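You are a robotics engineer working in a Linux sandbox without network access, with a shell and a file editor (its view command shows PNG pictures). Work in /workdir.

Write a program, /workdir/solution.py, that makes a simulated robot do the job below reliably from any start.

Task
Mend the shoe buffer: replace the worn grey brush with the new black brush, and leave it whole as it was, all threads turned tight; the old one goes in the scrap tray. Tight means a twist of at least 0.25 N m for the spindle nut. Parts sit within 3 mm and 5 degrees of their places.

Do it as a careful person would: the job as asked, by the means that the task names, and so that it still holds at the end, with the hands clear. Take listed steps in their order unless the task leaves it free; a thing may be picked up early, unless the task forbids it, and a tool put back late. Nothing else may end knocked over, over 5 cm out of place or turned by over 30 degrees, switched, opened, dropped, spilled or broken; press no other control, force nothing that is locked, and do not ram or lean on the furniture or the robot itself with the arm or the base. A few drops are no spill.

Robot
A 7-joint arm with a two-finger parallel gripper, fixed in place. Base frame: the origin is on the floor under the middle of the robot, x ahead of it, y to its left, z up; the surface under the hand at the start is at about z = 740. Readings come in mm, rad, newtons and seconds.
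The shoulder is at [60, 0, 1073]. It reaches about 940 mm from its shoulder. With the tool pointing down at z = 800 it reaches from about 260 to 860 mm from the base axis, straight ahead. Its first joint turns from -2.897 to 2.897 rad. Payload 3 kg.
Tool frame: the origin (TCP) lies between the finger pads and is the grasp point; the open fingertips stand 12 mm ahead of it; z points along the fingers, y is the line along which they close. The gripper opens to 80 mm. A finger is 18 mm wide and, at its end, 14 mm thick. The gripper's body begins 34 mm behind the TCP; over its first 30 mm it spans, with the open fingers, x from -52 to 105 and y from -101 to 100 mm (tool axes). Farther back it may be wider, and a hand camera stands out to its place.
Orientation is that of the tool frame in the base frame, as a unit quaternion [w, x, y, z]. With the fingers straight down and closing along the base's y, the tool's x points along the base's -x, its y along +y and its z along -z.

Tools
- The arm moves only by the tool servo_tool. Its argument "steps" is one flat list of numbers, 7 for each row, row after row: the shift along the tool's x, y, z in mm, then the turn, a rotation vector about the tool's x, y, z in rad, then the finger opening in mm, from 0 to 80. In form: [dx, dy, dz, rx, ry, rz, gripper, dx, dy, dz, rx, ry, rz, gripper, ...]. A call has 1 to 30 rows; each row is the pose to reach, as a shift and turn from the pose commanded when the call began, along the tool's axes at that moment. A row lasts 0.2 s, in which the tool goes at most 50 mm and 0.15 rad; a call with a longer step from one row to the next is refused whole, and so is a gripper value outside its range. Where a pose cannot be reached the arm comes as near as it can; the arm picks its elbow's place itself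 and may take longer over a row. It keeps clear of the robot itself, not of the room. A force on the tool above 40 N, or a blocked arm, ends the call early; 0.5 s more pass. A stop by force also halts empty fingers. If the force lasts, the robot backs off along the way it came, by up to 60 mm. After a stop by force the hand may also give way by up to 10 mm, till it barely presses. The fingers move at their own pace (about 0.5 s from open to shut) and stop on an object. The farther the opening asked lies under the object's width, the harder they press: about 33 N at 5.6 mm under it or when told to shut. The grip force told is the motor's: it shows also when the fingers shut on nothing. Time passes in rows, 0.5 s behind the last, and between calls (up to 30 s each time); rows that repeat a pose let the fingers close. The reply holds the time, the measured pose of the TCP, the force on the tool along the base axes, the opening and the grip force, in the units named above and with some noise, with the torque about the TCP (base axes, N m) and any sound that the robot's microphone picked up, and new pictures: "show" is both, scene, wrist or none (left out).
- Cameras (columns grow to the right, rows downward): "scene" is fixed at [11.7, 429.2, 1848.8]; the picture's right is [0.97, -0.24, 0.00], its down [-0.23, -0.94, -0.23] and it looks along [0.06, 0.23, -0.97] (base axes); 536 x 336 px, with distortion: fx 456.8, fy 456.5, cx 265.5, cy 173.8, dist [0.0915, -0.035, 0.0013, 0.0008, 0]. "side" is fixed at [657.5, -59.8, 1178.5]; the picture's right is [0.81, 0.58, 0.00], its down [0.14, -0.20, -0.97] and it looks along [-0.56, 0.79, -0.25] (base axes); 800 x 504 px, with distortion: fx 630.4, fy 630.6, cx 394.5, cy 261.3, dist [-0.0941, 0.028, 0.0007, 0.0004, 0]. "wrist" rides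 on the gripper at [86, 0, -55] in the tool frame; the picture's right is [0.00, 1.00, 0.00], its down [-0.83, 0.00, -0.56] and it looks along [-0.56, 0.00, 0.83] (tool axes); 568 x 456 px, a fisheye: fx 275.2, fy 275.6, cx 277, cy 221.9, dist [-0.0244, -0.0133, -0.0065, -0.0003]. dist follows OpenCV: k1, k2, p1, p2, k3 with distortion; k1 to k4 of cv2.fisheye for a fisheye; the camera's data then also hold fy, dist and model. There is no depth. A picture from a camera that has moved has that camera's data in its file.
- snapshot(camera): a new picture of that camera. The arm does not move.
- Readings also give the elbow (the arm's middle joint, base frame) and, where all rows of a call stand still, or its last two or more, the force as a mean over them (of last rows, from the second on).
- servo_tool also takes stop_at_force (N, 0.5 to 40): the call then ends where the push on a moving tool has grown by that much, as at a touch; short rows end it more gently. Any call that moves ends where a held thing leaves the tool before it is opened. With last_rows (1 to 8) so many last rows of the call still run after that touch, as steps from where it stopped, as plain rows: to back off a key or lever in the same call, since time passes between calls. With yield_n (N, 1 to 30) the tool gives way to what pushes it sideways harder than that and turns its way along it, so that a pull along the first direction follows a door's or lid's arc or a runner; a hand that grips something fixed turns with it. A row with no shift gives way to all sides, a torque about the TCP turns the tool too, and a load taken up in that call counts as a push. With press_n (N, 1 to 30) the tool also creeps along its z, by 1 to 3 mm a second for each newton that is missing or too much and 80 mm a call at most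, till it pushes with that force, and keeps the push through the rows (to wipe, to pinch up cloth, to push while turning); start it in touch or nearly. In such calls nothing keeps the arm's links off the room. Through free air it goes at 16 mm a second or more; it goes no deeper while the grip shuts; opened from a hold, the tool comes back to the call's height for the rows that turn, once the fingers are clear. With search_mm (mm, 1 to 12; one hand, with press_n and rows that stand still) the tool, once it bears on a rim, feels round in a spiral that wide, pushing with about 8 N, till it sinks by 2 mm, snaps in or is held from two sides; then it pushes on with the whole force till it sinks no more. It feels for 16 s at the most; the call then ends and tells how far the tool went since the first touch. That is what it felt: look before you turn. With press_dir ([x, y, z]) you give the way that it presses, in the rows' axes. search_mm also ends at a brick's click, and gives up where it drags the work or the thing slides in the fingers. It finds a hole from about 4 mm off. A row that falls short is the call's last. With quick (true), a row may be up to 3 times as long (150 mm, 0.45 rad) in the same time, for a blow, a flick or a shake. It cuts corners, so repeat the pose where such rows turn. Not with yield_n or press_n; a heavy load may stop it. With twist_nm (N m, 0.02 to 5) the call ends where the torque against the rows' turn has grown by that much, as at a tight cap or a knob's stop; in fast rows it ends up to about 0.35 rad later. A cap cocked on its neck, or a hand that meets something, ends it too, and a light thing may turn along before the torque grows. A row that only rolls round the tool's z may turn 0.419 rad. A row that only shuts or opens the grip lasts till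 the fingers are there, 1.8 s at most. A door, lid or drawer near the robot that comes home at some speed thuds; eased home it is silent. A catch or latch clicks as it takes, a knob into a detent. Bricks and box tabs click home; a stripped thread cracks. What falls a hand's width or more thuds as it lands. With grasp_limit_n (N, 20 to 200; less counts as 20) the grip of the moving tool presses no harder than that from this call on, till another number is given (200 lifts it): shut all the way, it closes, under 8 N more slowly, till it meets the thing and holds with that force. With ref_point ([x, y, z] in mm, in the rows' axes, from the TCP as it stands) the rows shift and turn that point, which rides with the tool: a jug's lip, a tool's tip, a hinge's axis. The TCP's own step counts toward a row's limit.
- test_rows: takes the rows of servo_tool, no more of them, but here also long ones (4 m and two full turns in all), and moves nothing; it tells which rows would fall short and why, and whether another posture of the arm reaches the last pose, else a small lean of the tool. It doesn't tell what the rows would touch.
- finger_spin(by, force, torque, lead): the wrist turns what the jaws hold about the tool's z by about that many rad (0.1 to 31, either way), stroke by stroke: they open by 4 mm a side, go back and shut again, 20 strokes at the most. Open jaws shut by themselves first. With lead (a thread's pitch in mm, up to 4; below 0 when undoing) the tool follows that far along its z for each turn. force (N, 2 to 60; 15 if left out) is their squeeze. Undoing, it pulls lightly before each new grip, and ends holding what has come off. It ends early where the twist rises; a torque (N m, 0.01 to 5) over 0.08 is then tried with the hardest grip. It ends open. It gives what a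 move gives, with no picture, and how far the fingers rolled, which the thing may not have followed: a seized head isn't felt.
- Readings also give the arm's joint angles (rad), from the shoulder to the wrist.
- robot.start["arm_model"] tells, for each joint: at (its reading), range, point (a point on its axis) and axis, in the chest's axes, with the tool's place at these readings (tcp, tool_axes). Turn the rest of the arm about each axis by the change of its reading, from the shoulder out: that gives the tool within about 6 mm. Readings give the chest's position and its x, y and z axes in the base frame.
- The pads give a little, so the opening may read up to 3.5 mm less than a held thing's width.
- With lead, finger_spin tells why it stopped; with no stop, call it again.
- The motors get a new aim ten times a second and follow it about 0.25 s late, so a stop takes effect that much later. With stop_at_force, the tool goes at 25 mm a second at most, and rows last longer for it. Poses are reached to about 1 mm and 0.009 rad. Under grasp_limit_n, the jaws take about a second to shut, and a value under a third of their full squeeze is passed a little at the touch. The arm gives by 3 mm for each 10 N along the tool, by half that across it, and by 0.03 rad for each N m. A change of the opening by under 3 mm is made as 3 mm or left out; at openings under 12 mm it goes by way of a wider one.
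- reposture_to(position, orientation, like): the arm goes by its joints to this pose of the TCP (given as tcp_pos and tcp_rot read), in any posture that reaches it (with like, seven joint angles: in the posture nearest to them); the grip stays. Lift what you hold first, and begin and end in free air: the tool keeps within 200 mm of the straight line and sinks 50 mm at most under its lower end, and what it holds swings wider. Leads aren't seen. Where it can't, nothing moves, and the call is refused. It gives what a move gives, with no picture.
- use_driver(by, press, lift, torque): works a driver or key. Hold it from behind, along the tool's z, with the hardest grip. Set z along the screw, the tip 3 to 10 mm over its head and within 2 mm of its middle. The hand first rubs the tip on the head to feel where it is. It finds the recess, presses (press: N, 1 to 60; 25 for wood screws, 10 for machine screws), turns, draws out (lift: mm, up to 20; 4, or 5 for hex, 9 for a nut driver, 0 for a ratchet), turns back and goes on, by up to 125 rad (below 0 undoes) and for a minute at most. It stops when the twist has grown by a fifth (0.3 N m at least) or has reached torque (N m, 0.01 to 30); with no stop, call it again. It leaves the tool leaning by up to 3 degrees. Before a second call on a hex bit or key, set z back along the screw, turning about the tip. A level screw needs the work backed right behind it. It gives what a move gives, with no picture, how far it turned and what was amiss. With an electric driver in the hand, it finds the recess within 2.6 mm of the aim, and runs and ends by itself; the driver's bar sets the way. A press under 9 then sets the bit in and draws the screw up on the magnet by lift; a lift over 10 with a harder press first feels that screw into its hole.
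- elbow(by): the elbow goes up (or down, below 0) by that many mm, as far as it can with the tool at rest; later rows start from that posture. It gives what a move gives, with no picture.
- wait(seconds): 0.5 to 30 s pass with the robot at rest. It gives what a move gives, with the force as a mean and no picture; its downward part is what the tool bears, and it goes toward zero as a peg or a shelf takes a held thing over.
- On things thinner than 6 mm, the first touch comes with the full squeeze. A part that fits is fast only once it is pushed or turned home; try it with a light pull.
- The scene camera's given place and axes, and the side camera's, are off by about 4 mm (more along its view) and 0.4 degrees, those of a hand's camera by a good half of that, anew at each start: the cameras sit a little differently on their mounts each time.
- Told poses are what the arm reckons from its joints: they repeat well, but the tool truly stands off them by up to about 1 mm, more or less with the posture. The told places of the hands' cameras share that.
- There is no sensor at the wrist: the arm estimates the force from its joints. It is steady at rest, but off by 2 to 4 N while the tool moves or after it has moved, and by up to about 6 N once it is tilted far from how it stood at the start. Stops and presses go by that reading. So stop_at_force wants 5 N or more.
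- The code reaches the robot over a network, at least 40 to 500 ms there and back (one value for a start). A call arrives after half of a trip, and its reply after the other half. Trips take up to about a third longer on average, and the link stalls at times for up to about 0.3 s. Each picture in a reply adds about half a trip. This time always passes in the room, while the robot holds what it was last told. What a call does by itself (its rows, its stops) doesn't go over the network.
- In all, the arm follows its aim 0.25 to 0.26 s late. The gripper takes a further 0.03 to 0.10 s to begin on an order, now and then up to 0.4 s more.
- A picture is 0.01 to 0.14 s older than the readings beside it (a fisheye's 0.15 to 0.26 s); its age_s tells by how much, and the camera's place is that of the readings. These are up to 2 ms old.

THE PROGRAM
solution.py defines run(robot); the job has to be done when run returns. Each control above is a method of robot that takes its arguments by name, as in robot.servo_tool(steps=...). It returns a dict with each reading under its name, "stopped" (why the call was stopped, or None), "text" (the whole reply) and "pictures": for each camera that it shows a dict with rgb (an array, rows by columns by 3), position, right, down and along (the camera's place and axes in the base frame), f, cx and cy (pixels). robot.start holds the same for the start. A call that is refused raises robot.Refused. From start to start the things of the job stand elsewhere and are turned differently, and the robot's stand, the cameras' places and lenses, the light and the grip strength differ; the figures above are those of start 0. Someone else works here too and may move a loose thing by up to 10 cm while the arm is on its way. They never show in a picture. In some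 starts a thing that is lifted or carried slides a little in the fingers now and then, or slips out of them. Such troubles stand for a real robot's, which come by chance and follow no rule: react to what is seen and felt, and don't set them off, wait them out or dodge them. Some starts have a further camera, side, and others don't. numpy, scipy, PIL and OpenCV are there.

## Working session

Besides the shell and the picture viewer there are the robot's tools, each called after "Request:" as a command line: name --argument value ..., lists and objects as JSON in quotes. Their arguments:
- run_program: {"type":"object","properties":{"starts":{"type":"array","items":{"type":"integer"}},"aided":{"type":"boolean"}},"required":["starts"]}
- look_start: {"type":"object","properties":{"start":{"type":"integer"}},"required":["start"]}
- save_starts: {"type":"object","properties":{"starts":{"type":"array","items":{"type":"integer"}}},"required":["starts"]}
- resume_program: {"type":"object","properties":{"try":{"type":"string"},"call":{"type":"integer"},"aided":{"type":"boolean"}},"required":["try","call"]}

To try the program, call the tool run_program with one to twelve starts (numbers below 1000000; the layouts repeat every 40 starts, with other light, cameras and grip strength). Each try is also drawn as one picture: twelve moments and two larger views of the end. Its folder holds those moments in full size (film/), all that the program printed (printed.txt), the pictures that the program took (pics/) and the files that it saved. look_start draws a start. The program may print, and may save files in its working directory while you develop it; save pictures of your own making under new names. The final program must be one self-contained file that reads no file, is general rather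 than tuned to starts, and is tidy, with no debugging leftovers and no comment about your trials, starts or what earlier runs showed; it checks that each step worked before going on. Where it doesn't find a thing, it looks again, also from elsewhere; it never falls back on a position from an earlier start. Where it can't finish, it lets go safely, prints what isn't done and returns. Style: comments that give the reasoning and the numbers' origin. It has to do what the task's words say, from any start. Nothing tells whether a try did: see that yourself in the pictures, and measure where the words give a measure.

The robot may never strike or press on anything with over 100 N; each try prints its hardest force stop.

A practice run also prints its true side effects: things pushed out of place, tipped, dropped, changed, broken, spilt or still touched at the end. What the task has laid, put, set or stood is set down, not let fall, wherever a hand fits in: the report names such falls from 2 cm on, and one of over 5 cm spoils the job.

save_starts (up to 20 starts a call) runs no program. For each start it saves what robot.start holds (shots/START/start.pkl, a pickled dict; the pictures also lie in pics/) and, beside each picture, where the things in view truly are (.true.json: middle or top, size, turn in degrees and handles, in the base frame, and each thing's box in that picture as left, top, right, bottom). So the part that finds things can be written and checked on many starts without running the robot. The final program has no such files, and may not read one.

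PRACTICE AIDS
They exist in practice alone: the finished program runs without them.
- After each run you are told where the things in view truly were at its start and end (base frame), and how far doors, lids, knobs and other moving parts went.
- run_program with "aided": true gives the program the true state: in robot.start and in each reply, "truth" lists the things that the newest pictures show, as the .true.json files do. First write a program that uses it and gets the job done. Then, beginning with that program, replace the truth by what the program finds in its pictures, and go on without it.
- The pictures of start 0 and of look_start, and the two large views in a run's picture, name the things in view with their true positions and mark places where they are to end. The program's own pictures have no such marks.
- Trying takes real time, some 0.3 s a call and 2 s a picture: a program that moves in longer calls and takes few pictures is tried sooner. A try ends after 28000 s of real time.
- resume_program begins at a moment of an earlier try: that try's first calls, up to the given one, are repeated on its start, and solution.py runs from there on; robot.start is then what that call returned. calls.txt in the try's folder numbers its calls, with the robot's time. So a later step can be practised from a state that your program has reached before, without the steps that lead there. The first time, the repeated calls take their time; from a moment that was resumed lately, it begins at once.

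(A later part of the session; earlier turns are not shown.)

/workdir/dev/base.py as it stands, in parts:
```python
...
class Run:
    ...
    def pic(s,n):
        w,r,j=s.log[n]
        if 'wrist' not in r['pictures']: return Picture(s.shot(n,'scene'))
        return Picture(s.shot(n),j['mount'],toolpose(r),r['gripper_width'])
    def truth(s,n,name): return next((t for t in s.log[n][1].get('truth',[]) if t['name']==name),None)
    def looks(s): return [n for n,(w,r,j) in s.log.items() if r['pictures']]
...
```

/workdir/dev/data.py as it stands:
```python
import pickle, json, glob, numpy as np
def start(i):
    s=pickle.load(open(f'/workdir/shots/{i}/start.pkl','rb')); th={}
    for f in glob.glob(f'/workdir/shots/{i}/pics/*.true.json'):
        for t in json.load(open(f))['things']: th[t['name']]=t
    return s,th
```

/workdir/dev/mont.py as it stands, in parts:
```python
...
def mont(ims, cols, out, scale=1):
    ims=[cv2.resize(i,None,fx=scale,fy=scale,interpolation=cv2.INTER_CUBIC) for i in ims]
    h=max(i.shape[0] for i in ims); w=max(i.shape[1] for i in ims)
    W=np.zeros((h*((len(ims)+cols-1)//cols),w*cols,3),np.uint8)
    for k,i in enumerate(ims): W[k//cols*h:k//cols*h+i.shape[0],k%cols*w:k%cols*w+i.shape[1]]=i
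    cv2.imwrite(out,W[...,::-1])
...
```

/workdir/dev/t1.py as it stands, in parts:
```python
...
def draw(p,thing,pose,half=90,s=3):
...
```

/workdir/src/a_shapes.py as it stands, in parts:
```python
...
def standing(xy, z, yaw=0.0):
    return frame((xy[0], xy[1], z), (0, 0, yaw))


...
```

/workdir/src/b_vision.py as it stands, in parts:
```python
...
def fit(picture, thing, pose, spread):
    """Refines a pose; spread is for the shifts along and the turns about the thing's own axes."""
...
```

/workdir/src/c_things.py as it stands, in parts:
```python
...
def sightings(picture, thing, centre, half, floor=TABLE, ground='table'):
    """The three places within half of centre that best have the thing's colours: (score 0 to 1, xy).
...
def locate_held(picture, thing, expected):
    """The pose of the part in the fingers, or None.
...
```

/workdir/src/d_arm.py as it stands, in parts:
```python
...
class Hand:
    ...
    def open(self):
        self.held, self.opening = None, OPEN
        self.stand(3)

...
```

Request:
run_program --starts '[0,1,2,3,4,5,6,7]' --aided true

```text
start 0: the program ran to its end; ended at 608 s after 211 calls; force stops 0; side effects: none; picture: runs/016_start0/film.png
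truly, at the start (base frame, mm): black brush middle [271.0, 790.0, 759.0], turned 78.0 degrees; spindle spacer middle [70.0, 690.0, 848.0], turned 0.0 degrees; polishing disc middle [70.0, 690.0, 871.0], turned 0.0 degrees; clamp plate middle [70.0, 690.0, 891.0], turned 0.0 degrees; spindle nut middle [70.0, 690.0, 905.0], turned 0.0 degrees; worn grey brush middle [70.0, 690.0, 821.0], turned 0.0 degrees; scrap top [260.0, 615.0, 744.0], turned 0.0 degrees
truly, at the end (base frame, mm): black brush middle [520.0, 511.0, 759.0], turned 0.0 degrees; spindle spacer middle [-290.0, 629.0, 748.0], turned 30.0 degrees; polishing disc middle [-20.0, 480.0, 755.0], turned -30.0 degrees; clamp plate middle [-110.0, 570.0, 745.0], turned 30.0 degrees; spindle nut middle [-141.0, 691.0, 749.0], turned 29.0 degrees; worn grey brush middle [263.0, 625.0, 763.0], turned -14.0 degrees; scrap top [260.0, 615.0, 744.0], turned 0.0 degrees; scrap tray middle [260.0, 615.0, 752.0], turned 0.0 degrees
Setback: the worn brush is not seen in the tray
Setback: something is in the way under the worn grey brush
Setback: something is in the way under the worn grey brush
Setback: something is in the way under the worn grey brush
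Setback: something is in the way under the worn grey brush
Setback: something is in the way under the worn grey brush
Setback: something is in the way under the worn grey brush
Setback: something is in the way under the worn grey brush
Setback: something is in the way under the worn grey brush
Setback: something is in the way under the worn grey brush
Setback: something is in the way under the worn grey brush
Setback: something is in the way under the worn grey brush
Setback: something is in the way under the worn grey brush
Setback: something is in the way under the worn grey brush
Setback: something is in the way under the worn grey brush
Setback: something is in the way under the worn grey brush
Not done: too much went wrong.

start 1: the program ran to its end; ended at 1217 s after 415 calls; force stops 0; side effects: none; picture: runs/016_start1/film.png
truly, at the start (base frame, mm): black brush middle [722.0, 110.0, 759.0], turned 127.0 degrees; polishing disc middle [640.0, 230.0, 871.0], turned -90.0 degrees; clamp plate middle [640.0, 230.0, 891.0], turned -90.0 degrees; spindle nut middle [640.0, 230.0, 905.0], turned -90.0 degrees; worn grey brush middle [640.0, 230.0, 821.0], turned -90.0 degrees; scrap top [565.0, 40.0, 744.0], turned -90.0 degrees
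truly, at the end (base frame, mm): black brush middle [640.0, 231.0, 821.0], turned 180.0 degrees; polishing disc middle [640.0, 230.0, 871.0], turned -1.0 degrees; clamp plate middle [640.0, 230.0, 891.0], turned 0.0 degrees; spindle nut middle [640.0, 230.0, 905.0], turned -138.0 degrees; worn grey brush middle [566.0, 41.0, 763.0], turned -105.0 degrees; scrap top [565.0, 40.0, 744.0], turned -90.0 degrees; shoe buffer leaflet middle [921.0, 196.0, 873.0], turned -90.0 degrees; scrap tray middle [565.0, 40.0, 752.0], turned -90.0 degrees
Setback: the polishing disc needs another grip
Setback: the polishing disc needs another grip
Setback: the polishing disc needs another grip
Setback: the polishing disc needs another grip
Setback: the polishing disc needs another grip
Setback: the polishing disc needs another grip
Setback: the polishing disc needs another grip
Setback: the polishing disc needs another grip
Setback: the polishing disc needs another grip
Setback: the polishing disc needs another grip
Setback: the polishing disc needs another grip
Setback: the polishing disc needs another grip
Setback: the polishing disc needs another grip
Setback: the clamp plate has left the fingers
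Done: the black brush is on, the nut is tight and the worn brush is in the tray.

start 2: the program ran to its end; ended at 653 s after 208 calls; force stops 1, the hardest at 40 N; side effects: none; picture: runs/016_start2/film.png
truly, at the start (base frame, mm): black brush middle [605.0, -543.0, 759.0], turned 59.0 degrees; polishing disc middle [651.0, -325.0, 871.0], turned -135.0 degrees; clamp plate middle [651.0, -325.0, 891.0], turned -135.0 degrees; spindle nut middle [651.0, -325.0, 905.0], turned -135.0 degrees; worn grey brush middle [651.0, -325.0, 821.0], turned -135.0 degrees; scrap top [463.0, -407.0, 744.0], turned -135.0 degrees
truly, at the end (base frame, mm): black brush middle [171.0, -596.0, 759.0], turned 31.0 degrees; spindle spacer middle [350.0, -596.0, 748.0], turned -180.0 degrees; polishing disc middle [711.0, -25.0, 755.0], turned -90.0 degrees; clamp plate middle [621.0, -117.0, 745.0], turned -120.0 degrees; spindle nut middle [742.0, -145.0, 749.0], turned -106.0 degrees; worn grey brush middle [473.0, -413.0, 763.0], turned -135.0 degrees; scrap top [463.0, -407.0, 744.0], turned -135.0 degrees; scrap tray middle [463.0, -407.0, 752.0], turned -135.0 degrees
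Setback: the worn brush is not seen in the tray
Setback: something is in the way under the worn grey brush
Setback: something is in the way under the worn grey brush
Setback: something is in the way under the worn grey brush
Setback: something is in the way under the worn grey brush
Setback: something is in the way under the worn grey brush
Setback: something is in the way under the worn grey brush
Setback: something is in the way under the worn grey brush
Setback: something is in the way under the worn grey brush
Setback: something is in the way under the worn grey brush
Setback: something is in the way under the worn grey brush
Setback: something is in the way under the worn grey brush
Setback: something is in the way under the worn grey brush
Setback: something is in the way under the worn grey brush
Setback: something is in the way under the worn grey brush
Setback: something is in the way under the worn grey brush
Not done: too much went wrong.

start 3: the program ran to its end; ended at 29 s after 16 calls; force stops 0; side effects: none; picture: runs/016_start3/film.png
truly, at the start (base frame, mm): black brush middle [424.0, 706.0, 759.0], turned -152.0 degrees; spindle spacer middle [70.0, 690.0, 848.0], turned 0.0 degrees; polishing disc middle [70.0, 690.0, 871.0], turned 0.0 degrees; clamp plate middle [70.0, 690.0, 891.0], turned 0.0 degrees; spindle nut middle [70.0, 690.0, 905.0], turned 0.0 degrees; worn grey brush middle [70.0, 690.0, 821.0], turned 0.0 degrees; scrap top [260.0, 615.0, 744.0], turned 0.0 degrees
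truly, at the end (base frame, mm): black brush middle [424.0, 706.0, 759.0], turned -152.0 degrees; spindle spacer middle [70.0, 690.0, 848.0], turned 0.0 degrees; polishing disc middle [70.0, 690.0, 871.0], turned 0.0 degrees; clamp plate middle [70.0, 690.0, 891.0], turned 0.0 degrees; spindle nut middle [70.0, 690.0, 905.0], turned 0.0 degrees; worn grey brush middle [70.0, 690.0, 821.0], turned 0.0 degrees; scrap top [260.0, 615.0, 744.0], turned 0.0 degrees
Setback: the arm fell short of a pose
Setback: the arm fell short of a pose
Setback: the arm fell short of a pose
Setback: the arm fell short of a pose
Setback: the arm fell short of a pose
Setback: the arm fell short of a pose
Setback: the arm fell short of a pose
Setback: the arm fell short of a pose
Setback: the arm fell short of a pose
Setback: the arm fell short of a pose
Setback: the arm fell short of a pose
Setback: the arm fell short of a pose
Setback: the arm fell short of a pose
Setback: the arm fell short of a pose
Setback: the arm fell short of a pose
Setback: the arm fell short of a pose
Not done: too much went wrong.

start 4: the program ran to its end; ended at 1041 s after 364 calls; force stops 0; side effects: none; picture: runs/016_start4/film.png
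truly, at the start (base frame, mm): black brush middle [864.0, 40.0, 759.0], turned -147.0 degrees; spindle spacer middle [740.0, 280.0, 848.0], turned -90.0 degrees; polishing disc middle [740.0, 280.0, 871.0], turned -90.0 degrees; clamp plate middle [740.0, 280.0, 891.0], turned -90.0 degrees; spindle nut middle [740.0, 280.0, 905.0], turned -90.0 degrees; worn grey brush middle [740.0, 280.0, 821.0], turned -90.0 degrees; scrap top [665.0, 90.0, 744.0], turned -90.0 degrees
truly, at the end (base frame, mm): black brush middle [740.0, 280.0, 821.0], turned -89.0 degrees; spindle spacer middle [740.0, 280.0, 848.0], turned -88.0 degrees; polishing disc middle [541.0, 510.0, 755.0], turned -60.0 degrees; clamp plate middle [530.0, 400.0, 745.0], turned -60.0 degrees; spindle nut middle [620.0, 431.0, 749.0], turned -67.0 degrees; worn grey brush middle [665.0, 90.0, 763.0], turned -120.0 degrees; scrap top [665.0, 90.0, 744.0], turned -90.0 degrees
Setback: the black brush has been moved
Setback: the polishing disc needs another grip
Setback: the polishing disc needs another grip
Setback: the polishing disc needs another grip
Setback: the polishing disc needs another grip
Setback: the polishing disc needs another grip
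Setback: the polishing disc needs another grip
Setback: the polishing disc needs another grip
Setback: the polishing disc needs another grip
Setback: the polishing disc needs another grip
Setback: the polishing disc needs another grip
Setback: the polishing disc needs another grip
Setback: the polishing disc needs another grip
Setback: the polishing disc needs another grip
Setback: the polishing disc needs another grip
Setback: the polishing disc needs another grip
Not done: too much went wrong.

start 5: the program ran to its end; ended at 856 s after 317 calls; force stops 0; side effects: none; picture: runs/016_start5/film.png
truly, at the start (base frame, mm): black brush middle [749.0, 262.0, 759.0], turned -109.0 degrees; spindle spacer middle [640.0, 380.0, 848.0], turned -90.0 degrees; polishing disc middle [640.0, 380.0, 871.0], turned -90.0 degrees; clamp plate middle [640.0, 380.0, 891.0], turned -90.0 degrees; spindle nut middle [640.0, 380.0, 905.0], turned -90.0 degrees; worn grey brush middle [640.0, 380.0, 821.0], turned -90.0 degrees; scrap top [565.0, 190.0, 744.0], turned -90.0 degrees
truly, at the end (base frame, mm): black brush middle [640.0, 380.0, 821.0], turned -90.0 degrees; spindle spacer middle [793.0, 81.0, 756.0], turned -154.0 degrees; polishing disc middle [399.0, 591.0, 755.0], turned -62.0 degrees; clamp plate middle [400.0, 470.0, 745.0], turned -59.0 degrees; spindle nut middle [490.0, 531.0, 749.0], turned -48.0 degrees; worn grey brush middle [567.0, 196.0, 763.0], turned -76.0 degrees; scrap top [565.0, 190.0, 744.0], turned -90.0 degrees; scrap tray middle [565.0, 190.0, 752.0], turned -90.0 degrees
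Setback: the spindle spacer has left the fingers
Setback: the spindle spacer is not where it was
Setback: the spindle spacer is not where it was
Setback: the spindle spacer is not where it was
Setback: the spindle spacer is not where it was
Setback: the spindle spacer is not where it was
Setback: the spindle spacer is not where it was
Setback: the spindle spacer is not where it was
Setback: the spindle spacer is not where it was
Setback: the spindle spacer is not where it was
Setback: the spindle spacer is not where it was
Setback: the spindle spacer is not where it was
Setback: the spindle spacer is not where it was
Setback: the spindle spacer is not where it was
Not done: the spindle spacer was not found.

start 6: the program ran to its end; ended at 901 s after 242 calls; force stops 0; side effects: none; picture: runs/016_start6/film.png
truly, at the start (base frame, mm): black brush middle [713.0, 110.0, 759.0], turned 74.0 degrees; polishing disc middle [640.0, 230.0, 871.0], turned -90.0 degrees; clamp plate middle [640.0, 230.0, 891.0], turned -90.0 degrees; spindle nut middle [640.0, 230.0, 905.0], turned -90.0 degrees; worn grey brush middle [640.0, 230.0, 821.0], turned -90.0 degrees; scrap top [565.0, 40.0, 744.0], turned -90.0 degrees; scrap tray middle [565.0, 40.0, 752.0], turned -90.0 degrees
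truly, at the end (base frame, mm): black brush middle [640.0, 230.0, 821.0], turned 90.0 degrees; polishing disc middle [640.0, 230.0, 871.0], turned -90.0 degrees; clamp plate middle [640.0, 230.0, 891.0], turned -90.0 degrees; spindle nut middle [640.0, 230.0, 905.0], turned -40.0 degrees; worn grey brush middle [566.0, 40.0, 763.0], turned -105.0 degrees; scrap top [565.0, 40.0, 744.0], turned -90.0 degrees; scrap tray middle [565.0, 40.0, 752.0], turned -90.0 degrees; shoe buffer leaflet middle [926.0, 184.0, 873.0], turned -87.0 degrees
Setback: the polishing disc has been moved
Setback: the polishing disc needs another grip
Setback: the polishing disc needs another grip
Setback: the polishing disc needs another grip
Done: the black brush is on, the nut is tight and the worn brush is in the tray.

start 7: the program ran to its end; ended at 953 s after 362 calls; force stops 0; side effects: none; picture: runs/016_start7/film.png
truly, at the start (base frame, mm): black brush middle [867.0, 119.0, 759.0], turned -101.0 degrees; spindle spacer middle [740.0, 280.0, 848.0], turned -90.0 degrees; polishing disc middle [740.0, 280.0, 871.0], turned -90.0 degrees; clamp plate middle [740.0, 280.0, 891.0], turned -90.0 degrees; spindle nut middle [740.0, 280.0, 905.0], turned -90.0 degrees; worn grey brush middle [740.0, 280.0, 821.0], turned -90.0 degrees; scrap top [665.0, 90.0, 744.0], turned -90.0 degrees; scrap tray middle [665.0, 90.0, 752.0], turned -90.0 degrees
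truly, at the end (base frame, mm): black brush middle [740.0, 280.0, 821.0], turned -180.0 degrees; spindle spacer middle [740.0, 280.0, 848.0], turned -90.0 degrees; polishing disc middle [540.0, 507.0, 755.0], turned -58.0 degrees; clamp plate middle [530.0, 400.0, 745.0], turned -60.0 degrees; spindle nut middle [621.0, 430.0, 749.0], turned -77.0 degrees; worn grey brush middle [666.0, 92.0, 763.0], turned -120.0 degrees; scrap top [665.0, 90.0, 744.0], turned -90.0 degrees; shoe buffer leaflet middle [930.0, 426.0, 873.0], turned -95.0 degrees
Setback: the polishing disc needs another grip
Setback: the polishing disc has been moved
Setback: the polishing disc needs another grip
Setback: the polishing disc needs another grip
Setback: the polishing disc needs another grip
Setback: the polishing disc needs another grip
Setback: the polishing disc needs another grip
Setback: the polishing disc needs another grip
Setback: the polishing disc needs another grip
Setback: the polishing disc needs another grip
Setback: the polishing disc needs another grip
Setback: the polishing disc needs another grip
Setback: the polishing disc needs another grip
Setback: the polishing disc needs another grip
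Setback: the polishing disc needs another grip
Setback: the polishing disc needs another grip
Not done: too much went wrong.
```

```bash
cd /workdir; t(){ cut -c1-190 runs/$1/trace.txt | grep -B$2 -A$3 -m1 "$4"; echo; }; t 016_start4 9 8 'SETBACK the polishing disc needs'; t 016_start0 6 3 'SETBACK the worn'; t 016_start2 6 3 'SETBACK the worn'; grep -n 'stopped' runs/016_start2/trace.txt | cut -c1-330| head -20; head -12 runs/016_start3/trace.txt | cut -c1-400; t 016_start5 8 22 'SETBACK the spindle sp'
```

```text
144 516.0 park.set_down.travel [537.  512.7 824.8] az -44 t 4.2 F [-0.9  0.1 -0.6] w 29.9 |  
145 517.0 park.set_down.measure_grip.look.look [537.1 512.7 825. ] az -44 t 4.2 F [-0.8  0.2 -0.6] w 29.9 |  
       locate_held polishing disc [529.1 522.1 783.6] lean 0.1 share 0.59 in tool [-15.3  -1.3  40.4] err [-8.9 11.  -9.4] yaw 0.3 true tilt 4
146 520.7 park.set_down.feel [538.5 511.4 780. ] az -44 t 4.2 F [-0.6 -0.5  0. ] w 29.9 |  
147 522.3 park.set_down.open [538.5 511.3 780. ] az -44 t 4.2 F [-0.5 -0.4  0.4] w 69.8 |  
148 526.0 park.set_down.rise.travel [538.7 511.1 945.2] az -44 t 4.2 F [ 0.1 -0.3 -1.1] w 69.8 |  
149 527.0 park.relocate.look.look [538.7 511.2 945. ] az -44 t 4.2 F [-0.1 -0.1 -1. ] w 69.8 |  
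       locate polishing disc [541.  510.3 739.9] lean 0.0 share 0.93 err [ 1.   1.3 -0.1] yaw -0.1 true tilt 0
       locate polishing disc [541.  510.3 739.9] lean 0.0 share 0.91 err [ 1.   1.3 -0.1] yaw 1.9 true tilt 0
  SETBACK the polishing disc needs another grip
       plan 48 feasible 23 best 0.06 0.2s
150 529.5 take.approach.travel [541.4 510.8 963.7] az -45 t 0.0 F [-1.1 -0.6  0.5] w 69.8 |  
151 530.4 take.approach.relocate.look.look [541.4 510.8 963.7] az -45 t 0.0 F [-1.3 -0.9  0.4] w 69.8 |  
       locate polishing disc [540.5 510.3 740. ] lean 0.0 share 0.89 err [ 0.5  1.3 -0. ] yaw -1.3 true tilt 0
152 533.8 take.approach.close_in.travel [541.2 510.7 816.3] az -45 t 0.1 F [-0.9 -0.5  1.7] w 69.8 |  
153 534.8 take.approach.close_in.relocate.look.look [541.1 510.7 816.4] az -45 t 0.1 F [-0.9 -0.3  1.5] w 69.8 |  
       locate polishing disc [540.7 510.4 739.8] lean 0.0 share 0.93 err [ 0.7  1.4 -0.2] yaw -0.3 true tilt 0
154 538.2 take.approach.close_in.feel [540.2 510.7 771.4] az -45 t 0.1 F [-1.5 -0.1  1.1] w 69.8 |  

 91 363.2 scrap.set_down.feel [257. 615. 784.] az 15 t 45.1 F [0.8 1.2 3.1] w 35.0 |  
 92 365.0 scrap.set_down.open [257. 615. 784.] az 15 t 45.1 F [1.3 0.6 0.6] w 70.0 |  
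 93 368.6 scrap.set_down.rise.travel [256.8 613.9 943. ] az 15 t 45.0 F [ 1.2  0.6 -1. ] w 70.0 |  
 94 369.4 scrap.look [256.8 614.  942.9] az 15 t 45.1 F [ 1.2  0.7 -1. ] w 70.0 |  
       locate scrap tray None
       locate worn grey brush [259.6 615.8 744. ] lean 0.0 share 0.91 err [ 0.6 -0.2 -0. ] yaw -0.7 true tilt 0
  SETBACK the worn brush is not seen in the tray
       plan 2 feasible 1 best 0.22 0.1s
 95 374.4 search.go.travel [ 70.8 690.6 975.3] az -91 t -0.2 F [ 0.3  0.2 -1.6] w 70.0 |  
 96 375.2 search.look [ 71.1 690.5 975.2] az -91 t -0.3 F [ 0.2  0.2 -1.6] w 70.0 |  

 91 392.4 scrap.set_down.feel [ 467.2 -401.2  783.9] az -120 t 45.0 F [1.9 0.5 1. ] w 34.8 |  
 92 394.0 scrap.set_down.open [ 467.  -401.3  782.9] az -120 t 44.5 F [ 1.   0.5 -1.5] w 69.8 |  
 93 397.8 scrap.set_down.rise.travel [ 466.8 -400.5  945. ] az -120 t 44.5 F [ 0.7 -0.4 -1.7] w 69.8 |  
 94 398.8 scrap.look [ 466.8 -400.6  944.9] az -120 t 44.5 F [ 0.7 -0.4 -1.8] w 69.8 |  
       locate scrap tray None
       locate worn grey brush [ 465.6 -403.7  743.9] lean 0.0 share 0.95 err [ 1.6  2.3 -0.1] yaw -0.9 true tilt 0
  SETBACK the worn brush is not seen in the tray
       plan 2 feasible 1 best 0.19 0.1s
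 95 403.8 search.go.travel [ 651.6 -323.4  974.7] az 151 t -0.2 F [-0.7  1.   0.9] w 69.8 |  
 96 404.8 search.look [ 651.5 -323.5  974.8] az 151 t -0.2 F [-0.8  0.9  0.9] w 69.8 |  

33: 24 235.2 take.unscrew.spin [ 650.3 -325.4  923.9] az 0 t -0.2 F [-0.3  1.  -0.3] w 36.4 | it has come off its thread and is still held fingers rolled: -12.392 strokes: 5 stopped: it has come off its thread and is still held
169:115 445.0 scrap.set_down.feel [ 466.1 -406.1  820. ] az 166 t -0.3 F [-1.5  1.3  1.2] w 34.9 | stopped in row 4: the force on the tool changed by as much a stopped in row 4: the force on the tool changed by as much as was asked; the commanded pose now lies on the row's line, as far along as the tool got
179:121 458.4 scrap.set_down.feel [ 466.4 -405.8  820.1] az 166 t -0.3 F [-0.3  0.8  1.8] w 34.9 | stopped in row 4: the force on the tool changed by as much a stopped in row 4: the force on the tool changed by as much as was asked; the commanded pose now lies on the row's line, as far along as the tool got
189:127 471.7 scrap.set_down.feel [ 465.5 -406.5  820.2] az 166 t -0.4 F [-0.9  0.5  1.4] w 34.9 | stopped in row 4: the force on the tool changed by as much a stopped in row 4: the force on the tool changed by as much as was asked; the commanded pose now lies on the row's line, as far along as the tool got
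199:133 484.6 scrap.set_down.feel [ 464.1 -406.2  820.2] az 166 t 0.1 F [0.3 0.5 0.7] w 34.9 | stopped in row 4: the force on the tool changed by as much a stopped in row 4: the force on the tool changed by as much as was asked; the commanded pose now lies on the row's line, as far along as the tool got
209:139 497.7 scrap.set_down.feel [ 466.2 -406.6  820. ] az 166 t -0.2 F [0.  0.7 2.7] w 34.9 | stopped in row 4: the force on the tool changed by as much a stopped in row 4: the force on the tool changed by as much as was asked; the commanded pose now lies on the row's line, as far along as the tool got
219:145 510.4 scrap.set_down.feel [ 465.  -406.2  820.3] az 166 t -0.1 F [-1.9  0.7 -0.1] w 34.9 | stopped in row 3: the force on the tool passed its limit at  stops so far: 1, the hardest at 40 N stopped in row 3: the force on the tool passed its limit at 40 N (the readings are from after the stop); the commanded pose is now th
229:151 523.8 scrap.set_down.feel [ 465.2 -406.5  820.3] az 166 t -0.3 F [-0.9  1.6  1.2] w 34.9 | stopped in row 4: the force on the tool changed by as much a stops so far: 1, the hardest at 40 N stopped in row 4: the force on the tool changed by as much as was asked; the commanded pose now lies on the row's line, as far along 
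239:157 537.5 scrap.set_down.feel [ 464.1 -405.9  820.1] az 166 t -0.0 F [0.  2.  2.2] w 34.9 | stopped in row 3: the force on the tool changed by as much a stops so far: 1, the hardest at 40 N stopped in row 3: the force on the tool changed by as much as was asked; the commanded pose now lies on the row's line, as far along as 
249:163 550.8 scrap.set_down.feel [ 466.  -406.1  820.3] az 166 t -0.3 F [-1.   0.   1.2] w 34.9 | stopped in row 4: the force on the tool changed by as much a stops so far: 1, the hardest at 40 N stopped in row 4: the force on the tool changed by as much as was asked; the commanded pose now lies on the row's line, as far along 
259:169 563.9 scrap.set_down.feel [ 465.4 -406.1  820.2] az 166 t -0.1 F [-1.6 -0.1  0.7] w 34.9 | stopped in row 3: the force on the tool changed by as much a stops so far: 1, the hardest at 40 N stopped in row 3: the force on the tool changed by as much as was asked; the commanded pose now lies on the row's line, as far along 
269:175 577.4 scrap.set_down.feel [ 465.8 -406.   820.2] az 166 t -0.1 F [-0.4  0.6  0.9] w 34.9 | stopped in row 4: the force on the tool changed by as much a stops so far: 1, the hardest at 40 N stopped in row 4: the force on the tool changed by as much as was asked; the commanded pose now lies on the row's line, as far along 
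279:181 590.3 scrap.set_down.feel [ 464.3 -406.6  820.2] az 166 t 0.0 F [0.1 1.6 3. ] w 34.9 | stopped in row 4: the force on the tool changed by as much a stops so far: 1, the hardest at 40 N stopped in row 4: the force on the tool changed by as much as was asked; the commanded pose now lies on the row's line, as far along as t
289:187 603.1 scrap.set_down.feel [ 465.1 -406.5  820.3] az 166 t -0.1 F [-0.1  0.6  1.6] w 34.9 | stopped in row 4: the force on the tool changed by as much a stops so far: 1, the hardest at 40 N stopped in row 4: the force on the tool changed by as much as was asked; the commanded pose now lies on the row's line, as far along 
299:193 616.1 scrap.set_down.feel [ 465.4 -405.5  820. ] az 166 t -0.1 F [-0.7  1.1  0.4] w 34.9 | stopped in row 3: the force on the tool changed by as much a stops so far: 1, the hardest at 40 N stopped in row 3: the force on the tool changed by as much as was asked; the commanded pose now lies on the row's line, as far along 
309:199 629.4 scrap.set_down.feel [ 464.6 -406.   820.2] az 166 t 0.1 F [0.5 0.9 0.6] w 34.9 | stopped in row 3: the force on the tool changed by as much a stops so far: 1, the hardest at 40 N stopped in row 3: the force on the tool changed by as much as was asked; the commanded pose now lies on the row's line, as far along as t
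317:204 644.4 withdraw.park.set_down.feel [ 171.  -595.9  778.3] az 136 t 0.0 F [-0.4 -0.4  0.5] w 34.9 | stopped in row 11: the force on the tool changed by as much  stops so far: 1, the hardest at 40 N stopped in row 11: the force on the tool changed by as much as was asked; the commanded pose now lies on the row's line, as fa
       plan 2 feasible 1 best 0.20 0.1s
  1   4.5 survey.find_buffer.look_at.go.travel [ -24.7  490.8 1126.7] az -133 t -0.0 F [-1.6  0.1 -0.3] w 70.0 |  
  SETBACK the arm fell short of a pose
       plan 2 feasible 1 best 0.75 0.1s
  2   6.1 survey.find_buffer.look_at.go.travel [ -23.2  492.1 1125.7] az -132 t 0.0 F [-0.6 -0.4  0. ] w 70.0 |  
  SETBACK the arm fell short of a pose
       plan 2 feasible 1 best 0.74 0.1s
  3   7.7 survey.find_buffer.look_at.go.travel [ -22.   493.1 1124.1] az -131 t -0.0 F [-1.7 -0.1 -0.1] w 70.0 |  
  SETBACK the arm fell short of a pose
       plan 2 feasible 1 best 0.74 0.1s
  4   9.4 survey.find_buffer.look_at.go.travel [ -20.3  494.6 1123.2] az -131 t 0.0 F [ 0.3  0.1 -0.1] w 70.0 |  
  SETBACK the arm fell short of a pose
       locate_on_spindle spindle spacer [639.8 379.  840.1] lean 0.0 share 0.76 err [-0.2 -1.   0.1] yaw -0.2 true tilt 0
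 69 332.0 take.approach.close_in.feel [637.9 380.1 856.2] az -30 t 45.1 F [-1.5  0.4  0.1] w 69.5 |  
 70 333.6 take.shut [638.  380.6 856.4] az -30 t 45.0 F [0.6 3.  0.3] w 30.8 |  
 71 336.1 take.rise.travel [637.6 380.  947.9] az -30 t 45.0 F [-0.2 -0.9 -1.5] w 30.8 |  
 72 337.1 measure_grip.look.look [637.6 380.1 947.7] az -30 t 45.0 F [-0.1 -0.9 -1.4] w 30.8 |  
       locate_held spindle spacer [639.1 377.9 932.1] lean 0.1 share 0.96 in tool [-9.3  1.2 12.7] err [ 0.1 -1.   0.1] yaw 0.2 true tilt 0
       plan 192 feasible 39 best 0.10 0.6s
 73 341.3 park.carry.travel [790.3  81.8 948.3] az -60 t 45.1 F [ 0.3  0.9 -1.2] w 0.0 | stopped in row 11: the held thing left the tool; the command heard: thud stopped in row 11: the held 
  SETBACK the spindle spacer has left the fingers
 74 343.0 rise.open [790.2  81.9 948.4] az -60 t 45.1 F [ 0.3  1.  -1.3] w 70.0 |  
       plan 2 feasible 1 best 0.21 0.1s
 75 347.2 search.go.travel [639.7 379.8 974.9] az -147 t 0.0 F [-3.1 -0.9  0.1] w 70.0 |  
 76 348.1 search.look [639.9 379.5 974.8] az -147 t 0.0 F [-3.1 -0.9  0.2] w 70.0 |  
       locate_on_spindle spindle spacer None
 77 349.4 search.lookouts.go_home.travel [639.7 379.5 989.7] az -147 t 0.0 F [-0.2 -1.5  0.3] w 70.0 |  
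 78 351.7 search.lookouts.go_home.travel [ 461.7  262.2 1100.4] az -147 t -0.1 F [-0.4  0.8 -1.6] w 70.0 |  
 79 352.9 search.lookouts.go_home.reposture [ 462.1  262.3 1100.1] az -147 t 0.0 F [-0.9  0.2 -1.2] w 70.0 |  
 80 353.8 search.lookouts.look [ 461.6  262.7 1100.2] az -147 t 0.0 F [-1.5  0.3 -0.4] w 70.0 |  
       plan 2 feasible 1 best 0.09 0.1s
 81 357.2 search.look_at.go.travel [ 699.4   66.6 1059.8] az -174 t -0.0 F [-2.8  1.2  0.7] w 70.0 |  
 82 358.1 search.look_at.look [ 699.3   66.7 1059.9] az -174 t -0.1 F [-2.7  1.2  0.7] w 70.0 |  
       locate spindle spacer [798.1  76.6 740. ] lean 0.0 share 0.54 err [ 5.1 -4.4 -8. ] yaw -24.9 true tilt 90
       plan 48 feasible 19 best 0.19 0.3s
 83 362.0 take.approach.travel [642.9 378.  972.3] az 135 t 45.0 F [-0.6  0.1 -1.4] w 70.0 |  
 84 362.9 take.approach.relocate.look.look [643.  377.7 972.5] az 135 t 45.0 F [-0.6  0.2 -1.3] w 70.0 |  
       locate_on_spindle worn grey brush [639.7 379.1 802.1] lean 0.0 share 0.69 err [-0.3 -0.9  0.1] yaw -0.2 true tilt 0
 85 364.3 take.approach.close_in.settle.travel [642.1 377.8 972.2] az 135 t 45.1 F [-1.7  0.4 -2.6] w 70.0 |  
 86 366.4 take.approach.close_in.travel [641.2 376.8 887.4] az 135 t 45.1 F [-2.2 -0.4 -2.9] w 70.0 |  
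 87 367.3 take.approach.close_in.relocate.look.look [641.2 376.8 887.5] az 135 t 45.1 F [-2.3 -0.4 -2.8] w 70.0 |  
       locate_on_spindle worn grey brush [639.6 379.2 802.1] lean 0.0 share 0.71 err [-0.4 -0.8  0.1] yaw -0.2 true tilt 0
 88 370.6 take.approach.close_in.feel [641.6 377.1 842.2] az 135 t 45.1 F [-2.2  0.7 -1.6] w 70.0 |  
```

```bash
cd /workdir; cat > /tmp/x.py <<'E'
exec(open('dev/base.py').read())
R=Run('016_start3'); print(R.start['joint angles'],R.start['tcp_pos'],R.start['elbow'],R.start['arm_model']['range']); print(R.log[1][1]['text']); print(R.log[2][1]['text'])
print([ (k,np.round(start(k)[0]['joint angles'],1).tolist()) for k in range(40)])
ims=[]
R=Run('016_start4')
for n in R.looks():
    w,r,j=R.log[n]
    if j['held']=='polishing disc' and len(ims)<6:
        p=R.pic(n); E=p.tool@j['grip']; t=R.truth(n,'polishing disc'); P=locate_held(p,disc,E); print(n,w,r['gripper_width'],t['centre'],t['tilt'],None if P is None else P[:3,3],E[:3,3]); ims.append(draw(p,disc,E,130,2))
for name in ('016_start0','016_start2'):
    R=Run(name); p=R.pic(94); t=R.truth(94,'scrap'); P=standing(t['top'],740,np.radians(t['yaw'])); print(sightings(p,tray,P[:2,3],130)[0],fit(p,tray,P,(2,2,.5,.003,.003,.1))[1]); ims.append(draw(p,tray,P,130,2))
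mont(ims,4,'view/m.png',.9)
E
python /tmp/x.py
```

```text
[0.92, -0.726, 0.829, 2.136, 0.51, 1.546, 1.592] [-140.7, 375.8, 1202.5] [-89.9, -97.0, 1346.1] [[-2.86234, 2.86234], [-1.72788, 1.72788], [-2.86234, 2.86234], [0.10472, 3.03687], [-2.86234, 2.86234], [-0.57596, 3.12414], [-3.64774, 2.07694]]
clock: 4.5
tcp_pos: [-24.7, 490.8, 1126.7]
tcp_rot: [0.0, -0.401, 0.916, 0.0]
contact_force: [-1.6, 0.1, -0.3]
moment: [-0.04, -0.19, -0.01]
gripper_width: 70.0
gripper_force: 0.1
joint angles: [-0.126, -1.44, 1.045, 2.018, 1.201, 1.974, 0.061]
elbow: [-236.0, 109.1, 1156.1]
out of reach, approached as far as the arm can: row 8 (row 8: the arm would meet the robot's body; short by 12.0 mm and 0.052 rad)
joints allow a turn about the tool's z of: [0.0, 0.0]
chest position: [0.0, -0.1, 1073.0]
chest axes: [[1.0, -0.0001, 0.0], [0.0001, 1.0, 0.0], [0.0, 0.0, 1.0]]
clock: 6.1
tcp_pos: [-23.2, 492.1, 1125.7]
tcp_rot: [0.0, -0.408, 0.913, 0.0]
contact_force: [-0.6, -0.4, 0.0]
moment: [-0.06, -0.06, 0.05]
gripper_width: 70.0
gripper_force: 0.2
joint angles: [-0.127, -1.436, 1.049, 2.018, 1.201, 1.969, 0.044]
elbow: [-235.9, 110.0, 1156.0]
out of reach, approached as far as the arm can: row 1 (row 1: the arm would meet the robot's body; short by 17.0 mm and 0.087 rad)
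joints allow a turn about the tool's z of: [0.0, 0.0]
chest position: [0.0, -0.1, 1073.0]
chest axes: [[1.0, 0.0, 0.0], [0.0, 1.0, 0.0], [0.0, 0.0, 1.0]]
[(0, [0.8, -0.6, 0.1, 2.3, 0.0, 1.4, 0.8]), (1, [-0.1, -0.8, -0.1, 2.5, -0.1, 1.4, -0.2]), (2, [-1.2, -0.2, -0.0, 2.2, -0.0, 1.2, -1.2]), (3, [0.9, -0.7, 0.8, 2.1, 0.5, 1.5, 1.6]), (4, [-0.0, -0.7, -0.1, 2.5, -0.0, 1.4, -0.1]), (5, [-0.2, -0.3, -0.0, 2.2, -0.0, 1.2, -0.2]), (6, [0.5, -0.2, 0.0, 2.2, 0.0, 1.1, 0.5]), (7, [0.0, -0.3, -0.0, 2.3, -0.0, 1.1, 0.0]), (8, [0.1, -0.3, 0.0, 2.3, 0.0, 1.2, 0.1]), (9, [0.7, -0.4, 0.0, 2.2, 0.0, 1.3, 0.7]), (10, [0.6, -0.2, 0.0, 2.1, 0.0, 1.2, 0.6]), (11, [0.6, -0.3, 0.0, 2.1, 0.0, 1.3, 0.6]), (12, [1.0, -0.3, 0.0, 2.2, 0.0, 1.3, 1.1]), (13, [0.2, -0.8, -0.0, 2.6, -0.0, 1.3, 0.2]), (14, [-0.3, -0.8, -0.3, 2.6, -0.2, 1.3, -0.5]), (15, [-0.0, -0.4, -0.0, 2.2, -0.0, 1.3, -0.1]), (16, [1.0, -0.2, 0.8, 2.1, 0.2, 1.3, 1.7]), (17, [-0.1, -0.2, -0.1, 2.1, -0.0, 1.2, -0.2]), (18, [0.8, -0.2, 0.0, 2.0, 0.0, 1.3, 0.8]), (19, [1.3, -0.6, 0.1, 2.5, 0.1, 1.2, 1.4]), (20, [-0.2, -0.4, -0.0, 2.4, -0.0, 1.2, -0.2]), (21, [-0.2, -0.3, -0.0, 2.3, -0.0, 1.1, -0.2]), (22, [-0.5, -0.5, -0.1, 2.3, -0.1, 1.4, -0.6]), (23, [0.0, -0.3, 0.0, 2.1, 0.0, 1.4, 0.0]), (24, [0.0, -0.7, -0.0, 2.6, -0.0, 1.2, -0.0]), (25, [-0.5, -0.6, -0.3, 2.4, -0.2, 1.2, -0.7]), (26, [0.4, -0.6, 0.0, 2.6, 0.0, 1.2, 0.4]), (27, [-0.0, -0.7, -0.0, 2.4, -0.0, 1.4, -0.0]), (28, [1.2, -0.1, 0.0, 2.0, 0.0, 1.3, 1.2]), (29, [0.4, -0.7, 0.0, 2.5, 0.0, 1.3, 0.4]), (30, [1.3, -0.2, 0.1, 2.1, 0.0, 1.3, 1.4]), (31, [0.7, -0.5, 0.0, 2.4, 0.0, 1.2, 0.7]), (32, [1.2, -0.4, -0.1, 2.2, -0.0, 1.4, 1.2]), (33, [0.3, -0.7, 0.1, 2.4, 0.0, 1.4, 0.3]), (34, [0.6, -0.6, 0.0, 2.5, 0.0, 1.2, 0.6]), (35, [0.4, -0.5, 0.1, 2.4, 0.0, 1.3, 0.5]), (36, [0.6, -0.3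, 0.0, 2.3, 0.0, 1.1, 0.7]), (37, [0.4, -0.4, 0.0, 2.3, 0.0, 1.2, 0.4]), (38, [-0.3, -0.4, -0.1, 2.3, -0.1, 1.2, -0.4]), (39, [1.0, -0.3, 0.0, 2.2, 0.0, 1.2, 1.0])]
57 measure_grip.look.look 34.9 [740.0, 281.0, 947.0] 0 [740.54 281.92 932.19] [740.34 281.74 931.85]
60 park.set_down.measure_grip.look.look 34.9 [531.0, 520.0, 799.0] 0 [531.31 520.47 785.02] [531.1  520.14 784.89]
142 measure_grip.look.look 29.9 [531.0, 522.0, 947.0] 0 [521.35 532.84 924.39] [530.8  522.46 931.96]
145 park.set_down.measure_grip.look.look 29.9 [538.0, 511.0, 808.0] 4 [529.09 522.06 783.6 ] [529.86 521.31 784.89]
157 measure_grip.look.look 29.9 [541.0, 509.0, 947.0] 0 [530.79 520.99 923.47] [541.01 509.29 931.9 ]
160 park.set_down.measure_grip.look.look 29.9 [539.0, 511.0, 810.0] 5 [529.14 523.21 783.62] [530.29 522.09 784.53]
(np.float32(0.69180596), array([268., 620.])) 0.5729166666666666
(np.float32(0.69388914), array([ 462., -414.])) 0.6979166666666666
```

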